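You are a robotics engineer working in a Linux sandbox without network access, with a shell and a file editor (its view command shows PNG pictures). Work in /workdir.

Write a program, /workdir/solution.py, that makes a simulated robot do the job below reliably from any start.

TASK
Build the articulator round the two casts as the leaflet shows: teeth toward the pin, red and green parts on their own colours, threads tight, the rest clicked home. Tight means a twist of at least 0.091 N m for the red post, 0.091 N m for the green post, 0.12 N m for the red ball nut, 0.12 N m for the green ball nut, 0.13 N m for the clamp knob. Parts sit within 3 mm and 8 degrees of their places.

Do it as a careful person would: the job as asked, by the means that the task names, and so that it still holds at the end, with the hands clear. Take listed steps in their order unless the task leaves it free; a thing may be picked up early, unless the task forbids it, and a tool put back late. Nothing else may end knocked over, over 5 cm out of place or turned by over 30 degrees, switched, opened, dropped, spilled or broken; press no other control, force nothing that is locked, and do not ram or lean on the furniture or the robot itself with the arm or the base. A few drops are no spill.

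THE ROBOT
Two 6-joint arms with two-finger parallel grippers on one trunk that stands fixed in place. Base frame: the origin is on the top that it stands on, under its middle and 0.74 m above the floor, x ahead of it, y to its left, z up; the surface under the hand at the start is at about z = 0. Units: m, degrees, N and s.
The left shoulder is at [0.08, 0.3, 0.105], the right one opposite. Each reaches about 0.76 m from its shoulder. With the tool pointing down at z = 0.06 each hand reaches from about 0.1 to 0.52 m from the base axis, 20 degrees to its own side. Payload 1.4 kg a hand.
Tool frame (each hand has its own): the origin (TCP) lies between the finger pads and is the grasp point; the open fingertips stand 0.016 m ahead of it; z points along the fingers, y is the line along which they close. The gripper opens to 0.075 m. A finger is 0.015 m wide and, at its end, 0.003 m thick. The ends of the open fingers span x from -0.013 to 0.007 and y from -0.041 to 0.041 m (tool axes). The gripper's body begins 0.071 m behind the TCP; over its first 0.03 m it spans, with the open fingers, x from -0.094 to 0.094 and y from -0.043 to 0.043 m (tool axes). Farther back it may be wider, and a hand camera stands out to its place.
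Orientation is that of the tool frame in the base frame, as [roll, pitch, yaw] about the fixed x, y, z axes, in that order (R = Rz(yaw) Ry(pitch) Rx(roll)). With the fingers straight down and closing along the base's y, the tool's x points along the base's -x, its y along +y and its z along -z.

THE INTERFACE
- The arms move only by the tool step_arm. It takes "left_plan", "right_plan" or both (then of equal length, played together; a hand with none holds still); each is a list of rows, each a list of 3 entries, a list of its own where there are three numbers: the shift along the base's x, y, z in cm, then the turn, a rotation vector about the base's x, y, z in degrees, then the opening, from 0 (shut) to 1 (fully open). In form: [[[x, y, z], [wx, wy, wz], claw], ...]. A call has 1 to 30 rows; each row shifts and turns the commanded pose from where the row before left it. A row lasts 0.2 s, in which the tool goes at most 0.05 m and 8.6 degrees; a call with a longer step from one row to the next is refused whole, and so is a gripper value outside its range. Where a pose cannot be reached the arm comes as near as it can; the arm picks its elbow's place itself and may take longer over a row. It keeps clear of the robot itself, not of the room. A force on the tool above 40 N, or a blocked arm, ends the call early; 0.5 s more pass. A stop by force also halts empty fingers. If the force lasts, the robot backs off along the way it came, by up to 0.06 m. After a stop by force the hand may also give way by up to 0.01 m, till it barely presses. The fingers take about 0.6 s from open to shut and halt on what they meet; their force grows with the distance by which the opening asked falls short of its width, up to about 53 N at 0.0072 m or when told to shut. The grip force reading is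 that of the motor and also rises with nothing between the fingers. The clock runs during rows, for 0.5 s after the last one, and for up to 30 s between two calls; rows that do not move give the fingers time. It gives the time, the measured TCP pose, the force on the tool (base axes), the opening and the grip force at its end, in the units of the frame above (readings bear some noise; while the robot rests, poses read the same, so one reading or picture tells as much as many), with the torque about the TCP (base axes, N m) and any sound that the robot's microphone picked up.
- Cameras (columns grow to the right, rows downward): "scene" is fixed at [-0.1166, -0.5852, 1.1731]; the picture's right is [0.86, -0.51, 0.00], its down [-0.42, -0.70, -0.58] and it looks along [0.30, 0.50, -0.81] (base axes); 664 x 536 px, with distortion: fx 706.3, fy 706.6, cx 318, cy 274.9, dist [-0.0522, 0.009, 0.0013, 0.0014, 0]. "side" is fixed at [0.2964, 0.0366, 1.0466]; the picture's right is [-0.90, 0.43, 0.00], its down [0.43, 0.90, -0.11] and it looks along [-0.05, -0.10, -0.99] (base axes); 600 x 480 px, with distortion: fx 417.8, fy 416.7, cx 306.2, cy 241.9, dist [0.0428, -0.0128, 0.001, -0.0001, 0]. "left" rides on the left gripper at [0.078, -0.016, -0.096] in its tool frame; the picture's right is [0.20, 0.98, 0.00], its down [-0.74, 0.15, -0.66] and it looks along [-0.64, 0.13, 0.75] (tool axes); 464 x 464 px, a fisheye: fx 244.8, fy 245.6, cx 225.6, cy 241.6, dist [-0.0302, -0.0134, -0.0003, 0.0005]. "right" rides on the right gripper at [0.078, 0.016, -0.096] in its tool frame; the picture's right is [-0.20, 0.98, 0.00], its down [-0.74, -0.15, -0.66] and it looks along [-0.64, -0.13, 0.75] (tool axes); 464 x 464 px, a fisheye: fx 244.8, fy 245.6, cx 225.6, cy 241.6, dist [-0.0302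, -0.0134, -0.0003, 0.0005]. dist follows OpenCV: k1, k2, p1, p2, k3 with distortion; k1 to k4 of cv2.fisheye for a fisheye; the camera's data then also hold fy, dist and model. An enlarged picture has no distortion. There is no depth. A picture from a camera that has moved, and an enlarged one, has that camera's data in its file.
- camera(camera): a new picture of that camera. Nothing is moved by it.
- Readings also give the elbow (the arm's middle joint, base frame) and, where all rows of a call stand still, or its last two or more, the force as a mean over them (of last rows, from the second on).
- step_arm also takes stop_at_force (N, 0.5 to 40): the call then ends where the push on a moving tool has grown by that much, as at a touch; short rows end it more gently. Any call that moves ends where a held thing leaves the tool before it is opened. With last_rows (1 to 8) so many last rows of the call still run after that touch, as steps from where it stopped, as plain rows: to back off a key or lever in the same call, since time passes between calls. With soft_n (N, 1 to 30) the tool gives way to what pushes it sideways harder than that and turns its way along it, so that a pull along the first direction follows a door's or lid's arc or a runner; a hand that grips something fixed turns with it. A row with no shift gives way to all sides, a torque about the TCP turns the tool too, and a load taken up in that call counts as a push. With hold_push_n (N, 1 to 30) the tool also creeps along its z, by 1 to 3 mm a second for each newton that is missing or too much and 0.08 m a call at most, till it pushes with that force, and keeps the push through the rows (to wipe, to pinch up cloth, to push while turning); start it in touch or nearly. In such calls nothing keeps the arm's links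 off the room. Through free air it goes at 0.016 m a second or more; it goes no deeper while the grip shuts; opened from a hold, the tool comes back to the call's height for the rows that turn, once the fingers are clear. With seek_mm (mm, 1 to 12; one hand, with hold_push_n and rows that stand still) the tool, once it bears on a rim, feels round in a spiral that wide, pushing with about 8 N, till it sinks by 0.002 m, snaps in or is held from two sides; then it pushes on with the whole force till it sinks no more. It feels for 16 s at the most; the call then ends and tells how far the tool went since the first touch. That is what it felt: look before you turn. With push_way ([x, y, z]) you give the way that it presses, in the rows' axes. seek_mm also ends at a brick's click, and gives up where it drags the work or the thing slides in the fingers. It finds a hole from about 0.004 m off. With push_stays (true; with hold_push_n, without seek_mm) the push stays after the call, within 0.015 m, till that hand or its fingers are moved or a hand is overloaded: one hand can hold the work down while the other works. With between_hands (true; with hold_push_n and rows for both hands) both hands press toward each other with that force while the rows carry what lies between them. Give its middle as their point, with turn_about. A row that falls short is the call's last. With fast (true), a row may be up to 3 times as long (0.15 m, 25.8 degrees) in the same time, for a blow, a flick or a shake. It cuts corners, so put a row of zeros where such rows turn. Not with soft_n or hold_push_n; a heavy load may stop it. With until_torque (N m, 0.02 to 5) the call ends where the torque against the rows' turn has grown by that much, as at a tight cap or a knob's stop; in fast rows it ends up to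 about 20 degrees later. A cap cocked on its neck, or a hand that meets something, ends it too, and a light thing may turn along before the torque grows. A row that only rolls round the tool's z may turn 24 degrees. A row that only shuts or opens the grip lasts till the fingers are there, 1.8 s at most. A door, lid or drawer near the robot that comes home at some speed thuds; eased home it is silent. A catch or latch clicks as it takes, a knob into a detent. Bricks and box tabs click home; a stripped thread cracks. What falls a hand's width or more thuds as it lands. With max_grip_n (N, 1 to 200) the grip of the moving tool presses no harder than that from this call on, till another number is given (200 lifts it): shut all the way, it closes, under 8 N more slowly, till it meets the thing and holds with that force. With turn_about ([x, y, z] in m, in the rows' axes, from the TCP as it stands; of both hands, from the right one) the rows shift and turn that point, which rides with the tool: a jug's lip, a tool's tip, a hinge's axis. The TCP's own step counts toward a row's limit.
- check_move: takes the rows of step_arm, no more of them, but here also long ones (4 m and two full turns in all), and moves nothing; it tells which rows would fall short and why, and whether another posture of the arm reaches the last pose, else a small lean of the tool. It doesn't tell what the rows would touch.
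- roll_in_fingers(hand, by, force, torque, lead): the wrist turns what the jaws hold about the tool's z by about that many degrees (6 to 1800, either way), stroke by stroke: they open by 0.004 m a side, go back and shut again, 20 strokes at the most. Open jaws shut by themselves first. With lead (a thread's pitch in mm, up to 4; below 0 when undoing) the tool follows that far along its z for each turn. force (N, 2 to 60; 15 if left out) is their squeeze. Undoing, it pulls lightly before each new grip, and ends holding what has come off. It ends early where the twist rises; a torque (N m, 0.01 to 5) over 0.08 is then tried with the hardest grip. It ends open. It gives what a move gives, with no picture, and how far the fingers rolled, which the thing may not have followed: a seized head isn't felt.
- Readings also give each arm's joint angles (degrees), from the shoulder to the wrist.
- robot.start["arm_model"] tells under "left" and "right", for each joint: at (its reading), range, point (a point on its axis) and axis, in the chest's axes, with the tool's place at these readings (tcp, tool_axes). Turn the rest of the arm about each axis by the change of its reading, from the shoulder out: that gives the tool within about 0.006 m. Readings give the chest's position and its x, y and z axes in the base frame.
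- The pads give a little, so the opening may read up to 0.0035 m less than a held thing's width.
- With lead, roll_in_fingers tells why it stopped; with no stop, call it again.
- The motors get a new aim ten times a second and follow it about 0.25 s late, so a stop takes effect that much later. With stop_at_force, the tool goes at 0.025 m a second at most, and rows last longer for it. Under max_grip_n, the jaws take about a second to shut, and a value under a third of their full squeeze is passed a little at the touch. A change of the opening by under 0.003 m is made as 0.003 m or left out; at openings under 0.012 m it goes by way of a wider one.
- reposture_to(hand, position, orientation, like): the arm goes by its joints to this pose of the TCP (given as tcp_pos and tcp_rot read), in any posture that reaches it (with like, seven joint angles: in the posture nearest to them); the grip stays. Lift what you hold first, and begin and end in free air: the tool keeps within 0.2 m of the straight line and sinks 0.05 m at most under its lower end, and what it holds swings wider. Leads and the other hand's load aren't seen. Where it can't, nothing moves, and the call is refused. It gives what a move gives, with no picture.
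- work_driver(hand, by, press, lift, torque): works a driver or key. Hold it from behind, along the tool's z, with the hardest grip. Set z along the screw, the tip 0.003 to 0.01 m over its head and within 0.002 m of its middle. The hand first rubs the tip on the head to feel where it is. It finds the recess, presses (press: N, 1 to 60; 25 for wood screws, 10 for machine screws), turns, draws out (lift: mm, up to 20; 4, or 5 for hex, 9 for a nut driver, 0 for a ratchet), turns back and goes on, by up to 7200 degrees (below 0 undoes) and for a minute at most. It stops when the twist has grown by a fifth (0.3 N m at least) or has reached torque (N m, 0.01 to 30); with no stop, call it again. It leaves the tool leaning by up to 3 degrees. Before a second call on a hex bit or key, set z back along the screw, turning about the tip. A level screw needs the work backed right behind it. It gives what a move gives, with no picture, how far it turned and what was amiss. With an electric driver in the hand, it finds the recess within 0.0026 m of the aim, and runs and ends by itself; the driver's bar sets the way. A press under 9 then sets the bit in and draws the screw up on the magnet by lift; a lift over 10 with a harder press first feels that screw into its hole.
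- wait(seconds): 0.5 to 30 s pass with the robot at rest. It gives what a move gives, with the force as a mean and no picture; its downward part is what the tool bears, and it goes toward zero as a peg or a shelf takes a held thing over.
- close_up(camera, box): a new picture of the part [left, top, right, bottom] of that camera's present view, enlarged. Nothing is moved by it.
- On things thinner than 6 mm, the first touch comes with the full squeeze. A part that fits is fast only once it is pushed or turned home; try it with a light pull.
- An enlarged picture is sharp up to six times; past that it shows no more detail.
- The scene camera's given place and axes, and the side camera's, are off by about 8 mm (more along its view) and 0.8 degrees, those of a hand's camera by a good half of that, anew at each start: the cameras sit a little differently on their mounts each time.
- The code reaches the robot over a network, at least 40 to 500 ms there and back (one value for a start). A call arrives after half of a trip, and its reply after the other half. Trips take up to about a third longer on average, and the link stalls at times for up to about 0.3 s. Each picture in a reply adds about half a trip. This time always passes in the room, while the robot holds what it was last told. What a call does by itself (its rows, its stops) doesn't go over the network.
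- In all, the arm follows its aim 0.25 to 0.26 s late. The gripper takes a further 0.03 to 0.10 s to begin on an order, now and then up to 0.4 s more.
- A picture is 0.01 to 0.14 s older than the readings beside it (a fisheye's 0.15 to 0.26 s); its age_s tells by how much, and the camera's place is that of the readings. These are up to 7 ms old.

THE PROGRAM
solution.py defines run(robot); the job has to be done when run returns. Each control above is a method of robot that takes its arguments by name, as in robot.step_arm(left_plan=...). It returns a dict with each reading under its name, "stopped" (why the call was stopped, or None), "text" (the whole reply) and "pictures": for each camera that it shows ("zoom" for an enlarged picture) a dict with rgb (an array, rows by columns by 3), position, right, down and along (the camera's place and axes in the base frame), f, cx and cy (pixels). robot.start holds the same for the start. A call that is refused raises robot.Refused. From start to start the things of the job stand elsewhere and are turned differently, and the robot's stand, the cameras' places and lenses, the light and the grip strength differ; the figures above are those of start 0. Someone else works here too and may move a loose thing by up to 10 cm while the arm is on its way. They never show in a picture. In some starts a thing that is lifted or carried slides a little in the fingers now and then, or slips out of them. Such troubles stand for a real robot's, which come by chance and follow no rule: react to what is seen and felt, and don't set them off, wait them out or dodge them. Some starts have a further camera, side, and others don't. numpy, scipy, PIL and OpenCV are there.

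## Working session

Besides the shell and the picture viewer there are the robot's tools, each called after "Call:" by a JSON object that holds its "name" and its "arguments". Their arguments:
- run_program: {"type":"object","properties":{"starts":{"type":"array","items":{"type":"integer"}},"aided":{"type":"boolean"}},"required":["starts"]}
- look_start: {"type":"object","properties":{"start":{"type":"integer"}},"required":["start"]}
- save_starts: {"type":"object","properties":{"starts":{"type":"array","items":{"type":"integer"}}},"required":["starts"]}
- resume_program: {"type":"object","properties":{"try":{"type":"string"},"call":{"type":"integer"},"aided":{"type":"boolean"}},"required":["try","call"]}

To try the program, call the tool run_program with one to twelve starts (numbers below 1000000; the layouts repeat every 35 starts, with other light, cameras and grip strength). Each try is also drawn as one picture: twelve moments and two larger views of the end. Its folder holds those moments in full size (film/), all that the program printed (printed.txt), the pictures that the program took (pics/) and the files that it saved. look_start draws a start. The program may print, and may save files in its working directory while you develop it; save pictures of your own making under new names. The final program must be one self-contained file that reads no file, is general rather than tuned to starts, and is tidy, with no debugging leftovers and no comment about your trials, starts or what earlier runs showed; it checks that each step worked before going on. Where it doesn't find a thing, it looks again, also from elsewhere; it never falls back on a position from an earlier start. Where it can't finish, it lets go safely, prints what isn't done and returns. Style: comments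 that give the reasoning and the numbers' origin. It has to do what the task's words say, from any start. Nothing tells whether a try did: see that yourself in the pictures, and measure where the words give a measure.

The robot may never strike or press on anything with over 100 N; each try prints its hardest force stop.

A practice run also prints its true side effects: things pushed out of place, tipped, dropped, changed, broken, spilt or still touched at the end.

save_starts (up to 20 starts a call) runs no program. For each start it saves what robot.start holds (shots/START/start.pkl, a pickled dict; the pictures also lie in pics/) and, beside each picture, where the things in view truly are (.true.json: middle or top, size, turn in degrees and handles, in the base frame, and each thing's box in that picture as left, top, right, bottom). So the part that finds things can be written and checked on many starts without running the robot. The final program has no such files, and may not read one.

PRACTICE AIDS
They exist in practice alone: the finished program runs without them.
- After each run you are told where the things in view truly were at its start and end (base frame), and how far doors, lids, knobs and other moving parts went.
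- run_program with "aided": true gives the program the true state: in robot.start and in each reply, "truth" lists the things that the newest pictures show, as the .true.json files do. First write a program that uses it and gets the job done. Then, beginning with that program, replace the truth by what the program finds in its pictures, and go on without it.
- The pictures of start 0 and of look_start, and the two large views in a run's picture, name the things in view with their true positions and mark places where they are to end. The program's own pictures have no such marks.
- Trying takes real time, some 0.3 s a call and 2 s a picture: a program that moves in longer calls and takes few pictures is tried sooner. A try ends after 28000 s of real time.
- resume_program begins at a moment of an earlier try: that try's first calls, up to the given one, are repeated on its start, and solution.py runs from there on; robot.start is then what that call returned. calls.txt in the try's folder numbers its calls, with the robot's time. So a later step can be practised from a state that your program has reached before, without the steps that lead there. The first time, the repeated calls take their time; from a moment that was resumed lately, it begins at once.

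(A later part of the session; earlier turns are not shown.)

```bash
cd /workdir; cat src/36_belief.py src/40_view.py
```

```text
# ======================================================================================
# What is believed about the arms, the cameras and the parts: one extended Kalman filter. The
# readings are off by degrees, so every picture of a part also calibrates the arm that took it.
# A twist is (speed at the base origin, turn), so that a point p moves by speed + turn x p.
# ======================================================================================

def skew(v):
    return np.array([[0, -v[2], v[1]], [v[2], 0, -v[0]], [-v[1], v[0], 0]])


def twist_from_step(T):
    """Turns a step of pose T, as nudged() takes it, into a twist."""
    matrix = np.eye(6)
    matrix[:3, 3:] = skew(T[:3, 3])
    return matrix


class Node:
    """A pose within its parent's."""

    def __init__(self, value, parent=None):
        self.value, self.parent = value, parent

    @property
    def T(self):
        return self.value if self.parent is None else self.parent.T @ self.value

    def changed(self, value, step):
        return nudged(value, step)

    def twists(self):
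        """The twist that each of its own unknowns gives it."""
        outer = np.eye(3) if self.parent is None else self.parent.T[:3, :3]
        return twist_from_step(self.T) @ np.kron(np.eye(2), outer)


class Body(Node):
    def __init__(self, shape, value, parent=None):
        super().__init__(value, parent)
        self.shape = shape


class Wrist(Node):
    """The true tool pose of an arm. Its unknowns are six joint offsets, six amounts of play, and
    how far joints 2 to 4 sag under the arm's weight (radians per N m)."""

    # The offsets are the task's "2 to 6 degrees"; play and sag were measured against a fixed part.
    PLAY = np.array([0.16, 0.1, 0.12, 0.1, 0.1, 0.16]) * DEG
    SPREAD = np.r_[np.array([1.2, 1.2, 1.5, 2.0, 1.5, 3.0]) * DEG, PLAY, np.array([0.1, 0.25, 0.4]) * DEG]

    def __init__(self, side, reading):
        super().__init__(np.r_[np.zeros(12), np.array([0.05, 0.3, 0.3]) * DEG])
        self.side, self.reading = side, reading
        self.cache = None, None, None

    def error(self, reading):
        """True joint angles less the read ones."""
        error = self.value[:6] + self.value[6:12]
        error[1:4] += self.value[12:] * weight_torques(reading)
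        return error

    @property
    def q(self):
        return self.reading + self.error(self.reading)

    @property
    def T(self):
        if self.cache[0] is not self.value or self.cache[1] is not self.reading:
            self.cache = self.value, self.reading, forward(self.side, self.q)
        return self.cache[2]

    def changed(self, value, step):
        return value + step

    def twists(self):
        joints = twist_from_step(self.T) @ jacobian(self.side, self.q)
        return np.c_[joints, joints, joints[:, 1:4] * weight_torques(self.reading)]


class Belief:
    """Evidence is first proposed, which moves the nodes, and then either accepted or rejected."""

    def __init__(self):
        self.slots, self.covariance = {}, np.zeros((0, 0))
        self.before = self.step = self.after = None

    def add(self, node, spread):
        """Takes a node in, or forgets all that was known of it; spread are standard deviations."""
        if node not in self.slots:
            count = len(self.covariance)
            self.slots[node] = slice(count, count + len(spread))
            self.covariance = np.pad(self.covariance, (0, len(spread)))
        self.covariance[self.slots[node]] = self.covariance[:, self.slots[node]] = 0
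        self.loosen(node, spread)

    def loosen(self, node, spread):
        spread = np.asarray(spread, float)
        self.covariance[self.slots[node], self.slots[node]] += np.diag(spread ** 2) if spread.ndim == 1 else spread

    def twists(self, node):
        """The twist that each unknown gives a node."""
        matrix = np.zeros((6, len(self.covariance)))
        while node is not None:
            if node in self.slots:
                matrix[:, self.slots[node]] = node.twists()
            node = node.parent
        return matrix

    def doubt(self, node, against=None, point=None):
        """Covariance of the shift (at point) and turn of a node as seen from another."""
        rows = np.linalg.inv(twist_from_step(node.T if point is None else pose(point))) @ (
            self.twists(node) - self.twists(against))
        return rows @ self.covariance @ rows.T

    def hand_over(self, node, parent):
        """Gives a node another parent, leaving it where it is."""
        relative, T = self.twists(node) - self.twists(parent), node.T
        node.parent, node.value = parent, T if parent is None else inv(parent.T) @ T
        change = np.eye(len(self.covariance))
        change[self.slots[node]] = np.linalg.solve(node.twists(), relative)
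        self.covariance = change @ self.covariance @ change.T

    def move_arm(self, wrist, reading):
        """A joint that has turned by a degree or so has taken up its play anew."""
        kept = np.exp(-np.abs(reading - wrist.reading) / (1.0 * DEG) - 0.03)
        scale = np.ones(len(self.covariance))
        scale[self.slots[wrist]][6:12] = kept
        self.covariance *= np.outer(scale, scale)
        self.loosen(wrist, np.r_[np.zeros(6), wrist.PLAY * np.sqrt(1 - kept ** 2), np.zeros(3)])
        wrist.value, wrist.reading = wrist.value * scale[self.slots[wrist]], reading

    def propose(self, evidence):
        """One Gauss-Newton step. Each item of evidence holds the rows that make a measured quantity
        of the unknowns, its information matrix, and that matrix times what the quantity lacks."""
        count = len(self.covariance)
        if self.before is None:
            self.before, self.step = {node: node.value for node in self.slots}, np.zeros(count)
        information, pull = np.zeros((count, count)), np.zeros(count)
        for rows, weight, lack in evidence:
            information += rows.T @ weight @ rows
            pull += rows.T @ lack
        used = np.flatnonzero(information.any(0))
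        information, reach = information[np.ix_(used, used)], self.covariance[:, used]
        gain = reach @ np.linalg.inv(np.eye(len(used)) + information @ reach[used])
        self.step = gain @ (pull[used] + information @ self.step[used])
        self.after = gain @ information, reach
        for node, slot in self.slots.items():
            if self.step[slot].any() or node.value is not self.before[node]:
                node.value = node.changed(self.before[node], self.step[slot])

    def surprise(self):
        """By how many standard deviations the proposal moves the unknown that it moves most."""
        return np.abs(self.step / np.sqrt(np.diag(self.covariance) + 1e-14)).max()

    def accept(self):
        covariance = self.covariance - self.after[0] @ self.after[1].T
        self.covariance, self.before = (covariance + covariance.T) / 2, None

    def reject(self):
        for node, value in (self.before or {}).items():
            node.value = value
        self.before = None

    def state(self, node, point, direction, lack, spread, against=None):
        """Accepts as known that a point of a node lies farther along a direction by lack."""
        row = np.r_[direction, np.cross(point, direction)] @ (self.twists(node) - self.twists(against))
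        self.propose([(row[None], np.array([[spread ** -2.0]]), np.array([lack * spread ** -2.0]))])
        self.accept()


# ======================================================================================
# Pictures, and fitting shapes to them by their edges.
# ======================================================================================

def ramp(value, low, high):
    return np.clip((value - low) / (high - low), 0, 1)


def sample(image, u, v):
    """Bilinear samples of an image at two equally shaped 2-D arrays of pixel places."""
    return cv2.remap(image, u.astype(np.float32), v.astype(np.float32), cv2.INTER_LINEAR,
                     borderMode=cv2.BORDER_REPLICATE)


def neutral_colour(rgb):
    """The colour that this camera gives to grey: the bench fills most of a whole picture."""
    pixels = rgb.reshape(-1, 3)[::7].astype(float)
    pixels = pixels[pixels.mean(1) > np.percentile(pixels.mean(1), 55)]
    return np.median(pixels / pixels.mean(1, keepdims=True), 0)


class View:
    """A picture without distortion. It is of use till its camera is next moved."""

    def __init__(self, rgb, focal, centre, camera, neutral, blur=0.7):
        self.focal, self.centre, self.camera = focal, np.asarray(centre, float), camera
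        self.size = np.array(rgb.shape[1::-1])
        self.image = cv2.GaussianBlur(rgb.astype(np.float32), (0, 0), blur) / np.float32(neutral)
        self.maps, self.valid, self.blockers = {}, None, np.zeros((0, 4))

    @property
    def T(self):
        return self.camera.T

    def project(self, points):
        local = apply(inv(self.T), points)
        return self.centre + self.focal * local[..., :2] / np.maximum(local[..., 2:], 1e-3)

    def rays(self, pixels):
        """Directions through pixels, scaled to unit depth."""
        flat = (np.asarray(pixels) - self.centre) / self.focal
        return np.concatenate([flat, np.ones_like(flat[..., :1])], -1) @ self.T[:3, :3].T

    def on_level(self, pixels, z):
        rays, eye = self.rays(pixels), self.T[:3, 3]
        return eye + rays * ((z - eye[2]) / np.minimum(rays[..., 2:], -1e-6))

    def shows(self, pixels, border=3):
        return ((pixels >= border) & (pixels < self.size - 1 - border)).all(-1)

    def unblocked(self, points):
        """Which points have none of the robot's spheres between them and the eye."""
        eye = self.T[:3, 3]
        sights, centres = points - eye, self.blockers[:, :3] - eye
        along = unit(sights) @ centres.T
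        return ~(((centres ** 2).sum(1) - along ** 2 < self.blockers[:, 3] ** 2) & (along > 0)
                 & (along < np.linalg.norm(sights, axis=1)[:, None])).any(1)

    def likeness(self, colour):
        """How well each pixel suits a colour class, from 0 to 1."""
        if "hsv" not in self.maps:
            hue, saturation, value = cv2.split(cv2.cvtColor(self.image, cv2.COLOR_RGB2HSV))
            # Grain gives dark pixels a false colour, so their saturation counts for less.
            self.maps["hsv"] = hue, saturation * value / (value + 10), value
        if colour not in self.maps:
            hue, saturation, value = self.maps["hsv"]
            if colour in PAINTS:
                middle, width, least = PAINTS[colour]
                off = np.abs((hue - middle + 180) % 360 - 180)
                like = ramp(off, 1.5 * width, 0.8 * width) * ramp(saturation, 0.7 * least, 1.3 * least)
            elif colour == BLACK:                       # it may shine nearly as bright as the bench
                like = ramp(saturation, 0.34, 0.18) * ramp(value / np.percentile(value[::4, ::4], 80), 1.0, 0.65)
            elif colour in (WHITE, STEEL):              # the thin shadow beside a part is much darker
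                like = ramp(saturation, 0.34, 0.18) * ramp(value / (cv2.blur(value, (31, 31)) + 1), 0.33, 0.55)
            else:
                like = np.ones_like(hue)
            self.maps[colour] = like.astype(np.float32)
        return self.maps[colour]

    def shade(self):
        """Brightness against that of the bench nearby."""
        if "shade" not in self.maps:
            self.likeness(ANY)
            _, saturation, value = self.maps["hsv"]
            coarse, grey = value[::8, ::8], saturation[::8, ::8] < 0.15
            level = np.median(coarse[grey]) if grey.any() else 128.0
            local = ndimage.median_filter(np.where(grey & (coarse > 0.45 * level), coarse, level), 15)
            self.maps["shade"] = value / (cv2.resize(local.astype(np.float32), value.shape[::-1]) + 1)
        return self.maps["shade"]

    def face_likeness(self, colour):
        """As likeness(), but stricter on black and white: it is for the middle of a face."""
        if colour == BLACK:
            return self.likeness(colour) * ramp(self.shade(), 0.9, 0.7)
        if colour == WHITE:
            return self.likeness(colour) * ramp(self.shade(), 0.6, 0.95)
        return self.likeness(colour)

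    def plain_edges(self):
        """The pixels of edges that have no paint beside them."""
        if "plain" not in self.maps:
            grey = cv2.GaussianBlur(self.image.mean(2), (0, 0), 1.0)
            slope = cv2.magnitude(cv2.Sobel(grey, -1, 1, 0), cv2.Sobel(grey, -1, 0, 1)) / 4 / (grey + 30)
            self.maps["plain"] = ramp(slope, 0.04, 0.08) * cv2.erode(self.likeness(STEEL) + self.likeness(BLACK),
                                                                     np.ones((5, 5))).clip(0, 1)
        return self.maps["plain"]

    def steps(self, colour, lone, shrink):
        """For a coarse search: 16 maps, one for each direction, of how well a place suits an edge that
        has the colour in that direction and, if lone, not in the other. They are shrunk by a factor."""
        def shrunk(image):
            return cv2.resize(image, None, fx=1 / shrink, fy=1 / shrink, interpolation=cv2.INTER_AREA)
        if ("slopes", shrink) not in self.maps:
            image = shrunk(self.image)
            du, dv = (cv2.Sobel(image, -1, 1 - k, k) / 4 / (image.mean(2, keepdims=True) + 30) for k in (0, 1))
            uu, uv, vv = (du * du).sum(2), (du * dv).sum(2), (dv * dv).sum(2)
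            squares = [c * c * uu + 2 * c * s * uv + s * s * vv for c, s in circle(1, 16)[:8].tolist()]
            self.maps["slopes", shrink] = [square / (square + 0.09 ** 2) * ramp(square / (uu + vv + 1e-9), 0.6, 0.9)
                                           for square in squares]
        if (colour, lone, shrink) not in self.maps:
            like, maps = shrunk(self.likeness(colour)), []
            for k, (c, s) in enumerate(circle(1.6, 16)):
                ahead, behind = (cv2.warpAffine(like, np.array([[1, 0, -g * c], [0, 1, -g * s]]), like.shape[::-1])
                                 for g in (1, -1))
                suits = self.maps["slopes", shrink][k % 8] * (0.15 + 0.85 * ahead)
                if lone and colour in PAINTS:
                    suits *= 1 - 0.7 * behind
                maps.append(cv2.GaussianBlur(cv2.dilate(suits, np.ones((3, 3))), (3, 3), 0.8))
            self.maps[colour, lone, shrink] = (np.array(maps) * 255).astype(np.uint8)
        return self.maps[colour, lone, shrink]


def first_hit(bodies, eye, rays):
    """Depth, colour class and body number of what each ray meets first."""
    depth = np.full(len(rays), np.inf)
    colour, number = np.full(len(rays), NONE), np.full(len(rays), -1)
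    directions = unit(rays)
    for n, body in enumerate(bodies):
        T, shape = body.T, body.shape
        middle = apply(T, shape.middle) - eye
        near = np.flatnonzero(middle @ middle - (directions @ middle) ** 2 < shape.radius ** 2)
        if len(near):
            t, piece = shape.cast((eye - T[:3, 3]) @ T[:3, :3], rays[near] @ T[:3, :3])
            nearer = t < depth[near]
            which = near[nearer]
            depth[which], colour[which], number[which] = t[nearer], shape.colours[piece[nearer]], n
    return depth, colour, number


class Edges:
    """Samples, a few pixels apart, of the edges of one body that a view should show."""

    BESIDE = 2.5                                        # px: past the blur of an edge

    def __init__(self, view, body, bodies, spacing=5.0, everywhere=False, blocked=True):
        self.view, self.body = view, body
        T, camera = body.T, view.T
        eye = camera[:3, 3]
        points, tangents = body.shape.outline((eye - T[:3, 3]) @ T[:3, :3])
        world = apply(T, points)
        pixels = view.project(world)
        along = view.project(world + tangents @ T[:3, :3].T * EDGE_STEP * MM) - pixels
        length = np.linalg.norm(along, axis=1)
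        depth = (world - eye) @ camera[:3, 2]
        keep = np.diff(np.floor(np.cumsum(np.minimum(length, spacing)) / spacing), prepend=0) > 0
        keep = np.flatnonzero(keep & (view.shows(pixels) | everywhere) & (depth > 0.02))
        met = first_hit(bodies, eye, view.rays(pixels[keep]))[0]
        keep = keep[(met > depth[keep] - 0.7 * MM) & (view.unblocked(world[keep]) if blocked else True)]
        self.points, self.pixels = points[keep], pixels[keep]
        self.normals = unit(along[keep][:, ::-1] * (1, -1))
        beside = np.r_[self.pixels - self.BESIDE * self.normals, self.pixels + self.BESIDE * self.normals]
        met, colour, number = (a.reshape(2, -1) for a in first_hit(bodies, eye, view.rays(beside)))
        self.colours = colour
        # Where only the shading changes, the light may well hide the edge.
        self.plain = (colour[0] != colour[1]) | (np.abs(np.diff(np.minimum(met, 9), axis=0)[0]) > 6 * MM)
        self.due = np.where(self.plain, 1.0, 0.25).astype(np.float32)

    def slide(self, shifts, shrink):
        """How well the edges suit the picture when moved by each of the shifts (in shrunk pixels)."""
        painted = np.isin(self.colours, list(PAINTS)) * 2 + (self.colours > ANY)
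        side = (painted[1] >= painted[0]).astype(int)
        colours, lone = np.maximum(self.colours[side, np.arange(len(side))], ANY), self.colours[0] != self.colours[1]
        toward = self.normals * (2 * side - 1)[:, None]
        direction = np.round(np.arctan2(toward[:, 1], toward[:, 0]) * 8 / math.pi).astype(int) % 16
        places = np.round((self.pixels + 0.5) / shrink - 0.5).astype(int)
        total = np.zeros(len(shifts), np.float32)
        for colour, alone in set(zip(colours.tolist(), lone.tolist())):
            rows, maps = (colours == colour) & (lone == alone), self.view.steps(colour, alone, shrink)
            u, v = ((places[rows, k, None] + shifts[:, k]).clip(0, maps.shape[2 - k] - 1) for k in (0, 1))
            total += self.due[rows] @ maps[direction[rows, None], v, u]
        return total / (255 * max(self.due.sum(), 1))

    def measure(self, reach):
        """Keeps the three best steps in the picture along each normal, within reach pixels."""
        view, count = self.view, len(self.points)
        if not count:
            self.offsets = self.quality = np.zeros((0, 3))
            return
        steps = np.arange(-reach - 2, reach + 3)
        u, v = (self.pixels[:, k, None] + self.normals[:, k, None] * steps for k in (0, 1))
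        du, dv = -1.5 * self.normals[:, 1:], 1.5 * self.normals[:, :1]
        before, profile, after = (sample(view.image, u + k * du, v + k * dv) for k in (-1, 0, 1))
        sideways = np.linalg.norm(after - before, axis=2)[:, 1:-1] * 2 / 3
        profile = (before + profile + after) / 3
        slope = np.linalg.norm(profile[:, 2:] - profile[:, :-2], axis=2)
        contrast = slope / (profile[:, 1:-1].mean(2) + 30)
        quality = contrast ** 2 / (contrast ** 2 + 0.09 ** 2)       # grain alone gives about 0.03
        quality *= ramp(sideways / (slope + 1e-6), 1.0, 0.45)
        u, v = u[:, 1:-1], v[:, 1:-1]
        for side, sign in ((0, -1), (1, 1)):
            du, dv = (sign * self.BESIDE * self.normals[:, k, None] for k in (0, 1))
            own, other = self.colours[side], self.colours[1 - side]
            for colour in set(own.tolist()) - {NONE, ANY}:
                rows = own == colour
                quality[rows] *= 0.15 + 0.85 * sample(view.likeness(colour), (u + du)[rows], (v + dv)[rows])
                rows &= other == NONE
                if colour in PAINTS and rows.any():                 # an outline has that paint on one side only
                    quality[rows] *= 1 - 0.7 * sample(view.likeness(colour), (u - du)[rows], (v - dv)[rows])
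        left, here, right = slope[:, :-2], slope[:, 1:-1], slope[:, 2:]
        quality = quality[:, 1:-1] * ((here >= left) & (here > right))
        offsets = steps[2:-2] + 0.5 * (right - left) / np.maximum(2 * here - left - right, 1e-6)
        best = np.argsort(-quality * np.exp(-0.5 * (steps[2:-2] / reach) ** 2), 1)[:, :3]
        self.quality = np.take_along_axis(quality, best, 1)
        self.offsets = np.take_along_axis(offsets, best, 1).clip(-reach - 1, reach + 1)

    def misses(self, tolerance):
        """For the present poses: world points, their misses in pixels, and how far to trust these."""
        world = apply(self.body.T, self.points)
        moved = ((self.view.project(world) - self.pixels) * self.normals).sum(1)
        misses = self.offsets - moved[:, None]
        trust = self.quality / (1 + (misses / tolerance) ** 2) ** 2
        best = trust.argmax(1)[:, None]
        return world, np.take_along_axis(misses, best, 1)[:, 0], np.take_along_axis(trust, best, 1)[:, 0]

    def support(self, tolerance=2.0):
        """How much of the edges that must show was found, and how much there is of them."""
        return self.due @ self.misses(tolerance)[2], self.due.sum()

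    def equations(self, tolerance):
        """Normal equations for a twist of the body against the camera."""
        world, miss, trust = self.misses(tolerance)
        camera = self.view.T
        local = apply(inv(camera), world)
        scale = self.view.focal / local[:, 2]
        across = (self.normals * local[:, :2]).sum(1) / local[:, 2]
        gradient = (np.c_[self.normals, -across] * scale[:, None]) @ camera[:3, :3].T
        rows = np.c_[gradient, np.cross(world, gradient)]
        # Rounded corners and the shapes' own errors are alike all along an edge, so a sample counts as
        # good to a pixel or 0.25 mm at best, and no body for more than 60 samples.
        weight = trust * np.where(self.plain, 1, 0.6)
        weight /= max(1, weight.sum() / 60) * np.maximum(max(1, 0.5 * tolerance), 0.25 * MM * scale) ** 2
        return (rows.T * weight) @ rows, (rows.T * weight) @ miss


def square_of(reach, step=1):
    line = np.arange(-(reach // step), reach // step + 1) * step
    return np.stack(np.meshgrid(line, line), -1).reshape(-1, 2)


def catch(belief, view, group, bodies):
    """Evidence of where in the picture a group of bodies is, from sliding their edges as far as the
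    first of them is in doubt."""
    body, camera = group[0], view.T
    middle = apply(body.T, body.shape.middle)
    local = apply(inv(camera), middle)
    local[2] = max(local[2], 0.05)
    gradient = np.c_[np.eye(2), -local[:2] / local[2]] @ camera[:3, :3].T * view.focal / local[2]
    doubt = gradient @ belief.doubt(body, view.camera, middle)[:3, :3] @ gradient.T + np.eye(2)
    reach = 3.5 * math.sqrt(np.linalg.eigvalsh(doubt)[1])
    sets = [Edges(view, member, bodies, 8.0) for member in group] if reach > 9 else []
    count = sum(len(edges.points) for edges in sets)
    if count < 8:
        return []
    shrink = int(np.clip(round(0.6 * MM * view.focal / local[2]), 2, 4))
    shifts = square_of(min(int(reach / shrink), 70))
    far = ((shifts @ np.linalg.inv(doubt)) * shifts).sum(1) * shrink ** 2
    shifts, far = shifts[far < 16], far[far < 16]
    scores = sum(edges.slide(shifts, shrink) * len(edges.points) for edges in sets) / count
    shift = shifts[np.argmax(scores - 0.004 * far)] * shrink
    rows = np.c_[gradient, np.cross(middle, gradient)] @ (belief.twists(body) - belief.twists(view.camera))
    return [(rows, np.eye(2) / shrink ** 2, shift / shrink ** 2)]


def fit(belief, view, group, others=(), reach=10, slide=True):
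    """Proposes the belief that lays the edges of a group of bodies on those in a view; others only
    hide them. Returns for each how much of its edges was found, and how much of them should show."""
    bodies = list(group) + [body for body in others if body not in group]
    belief.propose(catch(belief, view, group, bodies) if slide else [])
    for reach in [reach] + [6] * (reach > 9) + [4, 3]:
        sets = [Edges(view, body, bodies, 5.0 if reach < 8 else 7.0) for body in group]
        for edges in sets:
            edges.measure(reach)
        for tolerance in np.array([0.8, 0.55, 0.4, 0.4]) * reach:
            belief.propose([(belief.twists(edges.body) - belief.twists(view.camera), *edges.equations(tolerance))
                            for edges in sets if len(edges.points)])
    return np.array([edges.support() for edges in sets])
```

```bash
cd /workdir; cat src/44_camera.py src/50_arm.py src/60_find.py
```

```text
def picture_pose(picture):
    u, _, v = np.linalg.svd(np.c_[picture["right"], picture["down"], picture["along"]])
    return pose(picture["position"], u @ v)


class Camera(Node):
    """Takes enlarged pictures, which have no distortion, of given places."""

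    def __init__(self, robot, belief, name, wrist=None):
        picture = robot.start["pictures"][name]
        T = picture_pose(picture)
        super().__init__(T if wrist is None else inv(forward(name, wrist.reading)) @ T, wrist)
        self.robot, self.belief, self.name, self.lens, self.given = robot, belief, name, picture, self.value
        # The task puts a fixed camera 8 mm and 0.8 degrees off, and a hand's by a good half of that.
        belief.add(self, np.repeat([8 * MM, 0.8 * DEG], 3) * (1.0 if wrist is None else 0.6))
        self.size = np.array(picture["rgb"].shape[1::-1])
        self.neutral = neutral_colour(picture["rgb"])

    def pixels(self, flat):
        """Where the whole picture shows the directions (x, y, 1), to a pixel or two."""
        lens, radius = self.lens, np.maximum(np.linalg.norm(flat, axis=-1, keepdims=True), 1e-9)
        bent = np.arctan(radius) if lens.get("model") == "fisheye" else radius
        k1, k2 = lens.get("dist", (0, 0))[:2]
        return (lens["cx"], lens["cy"]) + lens["f"] * flat / radius * bent * (1 + k1 * bent ** 2 + k2 * bent ** 4)

    def sees(self, points, border=8):
        local = apply(inv(self.T), points)
        pixels = self.pixels(local[..., :2] / np.maximum(local[..., 2:], 1e-3))
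        return (local[..., 2] > 0.02) & ((pixels > border) & (pixels < self.size - border)).all(-1)

    def look(self, points, margin=0.0):
        """An enlarged picture of those of the points that are in view, or None."""
        points = np.reshape(points, (-1, 3))
        local = apply(inv(self.T), points[self.sees(points, 0)])
        if not len(local):
            return None
        flat, room = local[:, :2] / local[:, 2:], margin / local[:, 2:]
        low, high = (flat - room).min(0), (flat + room).max(0)
        half = self.size * max(((high - low) / self.size).max(), 1 / (6 * self.lens["f"])) / 2
        # The picture is the rectangle round the box's straightened corners, so the box is the one
        # that fits inside the corners of the rectangle that is wanted.
        corners = self.pixels((low + high) / 2 + half * np.array([[[-1, -1], [1, -1]], [[-1, 1], [1, 1]]]))
        box = np.r_[np.maximum([corners[:, 0, 0].max(), corners[0, :, 1].max()], 0),
                    np.minimum([corners[:, 1, 0].min(), corners[1, :, 1].min()], self.size - 1)].round()
        if (box[2:] - box[:2]).min() < 12:
            return None
        picture = self.robot.close_up(camera=self.name, box=box.astype(int).tolist())["pictures"]["zoom"]
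        if self.parent is not None:                     # the arm creeps, and the picture has the newest reading
            self.belief.move_arm(self.parent, inverse(self.name, picture_pose(picture) @ inv(self.given)))
        return View(picture["rgb"], picture["f"], (picture["cx"], picture["cy"]), self, self.neutral)


# ======================================================================================
# Moving an arm. Joint angles are true ones, as believed, unless they are called readings.
# ======================================================================================

FULL_OPENING = 0.075
# A sliding joint trails its aim by this much, as logged over many free moves (give or take 0.2 degrees).
LAG = np.array([0.4, 0.85, 1.0, 0.82, 0.84, 1.0]) * DEG


def read_pose(reply, side):
    return pose(reply[side + "_tcp_pos"], Rotation.from_euler("xyz", reply[side + "_tcp_rot"], degrees=True).as_matrix())


def joint_line(a, b, step=2 * DEG):
    return np.linspace(a, b, 2 + int(np.abs(b - a).max() / step))


class Arm:
    def __init__(self, robot, belief, side):
        self.robot, self.belief, self.side = robot, belief, side
        self.aim = read_pose(robot.start, side)         # the commanded pose, which the rows count from
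        self.wrist = Wrist(side, inverse(side, self.aim))
        belief.add(self.wrist, Wrist.SPREAD)
        self.camera = Camera(robot, belief, side, self.wrist)
        self.fingers = [Body(finger(way), np.eye(4), self.wrist) for way in (-1, 1)]
        self.opening, self.load = FULL_OPENING, None
        self.note(robot.start)

    def note(self, reply):
        self.reply, self.width = reply, reply[self.side + "_gripper_width"]
        self.force = np.array(reply[self.side + "_wrist_force"])
        self.belief.move_arm(self.wrist, inverse(self.side, read_pose(reply, self.side)))
        for body, way in zip(self.fingers, (-1, 1)):
            body.value = pose(Y * way * self.width / 2)

    def spheres(self):
        return np.vstack([placed(self.wrist.T, hand_spheres(self.side, self.width)), link_spheres(self.side, self.wrist.q)])

    def reading_for(self, q):
        return q - self.wrist.error(q - self.wrist.error(q))

    def send(self, aims, **options):
        """Plays one row for each of the joint aims. Tells whether all of them were carried out."""
        rows = []
        for q in aims:
            T = forward(self.side, np.clip(q, JOINT_LOW, JOINT_HIGH))
            step = difference(T, self.aim)
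            count = 1 + int(max(np.linalg.norm(step[:3]) / 0.048, np.linalg.norm(step[3:]) / (8.4 * DEG)))
            rows += [[(step[:3] * 100 / count).tolist(), (step[3:] / DEG / count).tolist(),
                      self.opening / FULL_OPENING]] * count
            self.aim = T
        for first in range(0, len(rows), 30):
            self.note(self.robot.step_arm(**{self.side + "_plan": rows[first:first + 30]}, **options))
            if self.reply["stopped"] or "out of reach" in self.reply["text"]:
                return False
        return True

    def follow(self, path, speed=0.04, **options):
        """Moves along a dense joint path, speed metres a row at most and gently at both ends."""
        readings = np.array([self.wrist.reading] + [self.reading_for(q) for q in path[1:]])
        poses = [forward(self.side, q) for q in readings]
        steps = np.array([difference(b, a) for a, b in zip(poses, poses[1:])])
        lengths = np.maximum(np.linalg.norm(steps[:, :3], axis=1), 0.3 * np.linalg.norm(steps[:, 3:], axis=1)) + 1e-9
        gone = np.cumsum(lengths) - lengths / 2
        rows = np.r_[0, np.cumsum(lengths / np.minimum(speed, 0.004 + 0.7 * np.minimum(gone, lengths.sum() - gone)))]
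        times = np.linspace(0, rows[-1], 2 + int(rows[-1]))
        readings = np.stack([np.interp(times, rows, column) for column in readings.T], 1)
        aims, way = [], np.zeros(6)
        for before, after in zip(readings, readings[1:]):
            way = np.where(np.abs(after - before) > 0.02 * DEG, np.sign(after - before), way)
            aims.append(after + LAG * way)
        return self.send(aims + aims[-1:], **options)

    def line_to(self, T):
        """The joint path that takes the tool straight to T."""
        start = self.wrist.T
        step = difference(T, start)
        count = 2 + int(max(np.linalg.norm(step[:3]) / (3 * MM), np.linalg.norm(step[3:]) / (2 * DEG)))
        return inverse(self.side, np.array([nudged(start, step * share) for share in np.linspace(0, 1, count)]))

    def creep(self, turns):
        """Turns joints by small angles, watching the readings; the others are left at rest."""
        goal = self.wrist.reading + turns
        for _ in range(6):
            miss = (goal - self.wrist.reading) * (turns != 0)
            way = np.sign(miss) * (np.abs(miss) > 0.05 * DEG)
            lead = inverse(self.side, self.aim) - self.wrist.reading
            if not way.any():
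                break
            # A joint that is already being dragged the right way follows further; any other is led
            # a little short, since taking an overshoot back is the harder thing.
            lead = np.where(lead * way > 0.6 * LAG, lead + 0.03 * DEG * way, 0.75 * LAG * way)
            self.send([self.wrist.reading + (lead + miss) * (way != 0)] * 2)
        self.relax()

    def relax(self):
        self.send([self.wrist.reading])

    def set_grip(self, opening, **options):
        self.opening = min(opening, FULL_OPENING)
        return self.send([inverse(self.side, self.aim)], **options)


# ======================================================================================
# Finding parts. A picture is redrawn as if the camera looked straight down, so that a part looks
# much the same wherever it lies, and the edges of each way that it can lie are slid over it.
# ======================================================================================

PLAN_SCALE = 0.7 * MM                                   # per pixel on the bench


def from_above(view, centre, half):
    """The square round a point of the bench, as the same eye would see it looking straight down."""
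    eye, size = view.T[:3, 3], round(2 * half / PLAN_SCALE)
    camera = Node(inv(view.T) @ pose(eye, TOOL_DOWN), view.camera)
    focal = eye[2] / PLAN_SCALE
    middle = size / 2 - ((centre - eye) @ TOOL_DOWN)[:2] / PLAN_SCALE
    grid = np.stack(np.meshgrid(np.arange(size), np.arange(size)), -1)
    ground = eye + np.dstack([(grid - middle) / focal, np.ones((size, size))]) @ TOOL_DOWN * eye[2]
    source = view.project(ground.reshape(-1, 3)).reshape(size, size, 2)
    above = View(sample(view.image, source[..., 0], source[..., 1]), focal, middle, camera, 1.0, blur=0.4)
    coarse = ground[::6, ::6]
    seen = view.unblocked(coarse.reshape(-1, 3)).reshape(coarse.shape[:2]) & (coarse[..., 0] > BENCH_EDGE)
    above.valid = view.shows(source) & (cv2.resize(seen.astype(np.uint8), (size, size)) > 0)
    return above


def silhouette(project, bodies, shape, margin):
    """The pixels of a picture of that shape which bodies cover, grown by a margin."""
    mask = np.zeros(shape, np.uint8)
    for body in bodies:
        T = body.T
        for corners in body.shape.corners:
            cv2.fillConvexPoly(mask, cv2.convexHull(project(apply(T, corners)).round().astype(np.int32)), 1)
    return cv2.dilate(mask, np.ones((2 * margin + 1, 2 * margin + 1))) > 0


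def colour_match(view, body, others):
    """How well the faces of a body, away from their edges, have the colours that they should."""
    corners = view.project(apply(body.T, body.shape.hull))
    low, high = corners.min(0).clip(0, view.size - 9), corners.max(0).clip(9, view.size)
    step = max(1.5, math.sqrt(np.prod(high - low)) / 24)
    u, v = np.meshgrid(np.arange(low[0], high[0], step), np.arange(low[1], high[1], step))
    _, colours, numbers = first_hit([body, *others], view.T[:3, 3], view.rays(np.c_[u.ravel(), v.ravel()]))
    colours = np.where(numbers == 0, colours, NONE).reshape(u.shape)
    total = weight = 0.0
    for colour in set(colours.ravel().tolist()) - {NONE, ANY}:
        inside = ndimage.binary_erosion(colours == colour)
        if inside.sum() > 3:                            # small faces count for more than their area
            total += math.sqrt(inside.sum()) * sample(view.face_likeness(colour), u, v)[inside].mean()
            weight += math.sqrt(inside.sum())
    return total / weight if weight else 0.0


def suggestions(above, part, rests, free):
    """Poses of a part that suit a picture from above, the best first. Its middle is sought only where
    the free pixels hold enough of its colour, or of edges if it is as grey as the bench."""
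    shape, found = part.shape, []
    shrink = 2 if shape.radius < 0.055 else 4
    content = above.plain_edges() if part.colour in (WHITE, STEEL) else above.face_likeness(part.colour)
    size = round(min(1.5 * shape.radius, 0.035) / PLAN_SCALE) | 1
    likely = (cv2.blur(content * free, (size, size)) > 0.07) & above.valid
    places = np.argwhere(likely[::shrink, ::shrink])[:, ::-1]
    for up in rests if len(places) else ():
        upright = abs(up[2]) > 0.999
        turn = 2 * math.pi / (part.spins if upright else 1)
        # Its rim turns by no more than the edge maps forgive, which is two of their pixels either way.
        count = 1 if upright and part.spins == ROUND else round(turn * shape.radius / (4.5 * shrink * PLAN_SCALE))
        # Over a window this wide, parallax moves its top against its foot by no more than that either.
        window = min(0.25, 6 * shrink * PLAN_SCALE * above.T[2, 3] / np.ptp(shape.hull @ up))
        windows = (places - places.min(0)) * shrink * PLAN_SCALE // window
        for number in np.unique(windows, axis=0):
            here = places[(windows == number).all(1)]
            middle = (here.min(0) + here.max(0)) // 2
            for T in part.resting(up, np.arange(count) * turn / count):
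                mark = apply(T, shape.middle_of(part.colour))
                body = Body(shape, shifted(T, above.on_level(middle * shrink, mark[2]) - mark))
                scores = Edges(above, body, [body], 3.0 * shrink, everywhere=True).slide(here - middle, shrink)
                for _ in range(2):
                    best = here[scores.argmax()]
                    found.append((scores.max(), shifted(T, above.on_level(best * shrink, mark[2]) - mark)))
                    scores[np.abs(here - best).max(1) * shrink * PLAN_SCALE < 0.015] = 0
    found.sort(key=lambda item: -item[0])
    kept = []                                           # no more than three tries at one place
    for score, T in found:
        middle = apply(T, shape.middle)
        if score > max(0.3, 0.6 * found[0][0]) and sum(np.linalg.norm(middle - other) < 0.015 for other in kept) < 3:
            kept.append(middle)
            yield T


def free_spread(T, part, place):
    """Standard deviations for a part whose place is known that well, and which rests on something."""
    level = np.abs(T[2, :3]).max() > 0.99
    return [place, place, place if part.small else 0.2 * MM] + [(1 if level else 9) * DEG] * 2 + [8 * DEG]


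def trial(view, part, T, others):
    """Fits a part by itself, from a pose. Returns a score from 0 to 1, and the pose."""
    belief, body = Belief(), Body(part.shape, T)
    belief.add(body, np.add(free_spread(T, part, 2 * MM), (0, 0, 0 if part.small else 4 * MM, 0, 0, 0)))
    (found, count), = fit(belief, view, [body], others, reach=8, slide=False)
    if found < 0.25 * count:
        return 0.0, T
    whole = Edges(view, body, [body], everywhere=True, blocked=False).due.sum()
    return found / (0.6 * count + 0.4 * whole + 4) * colour_match(view, body, others), body.T
```

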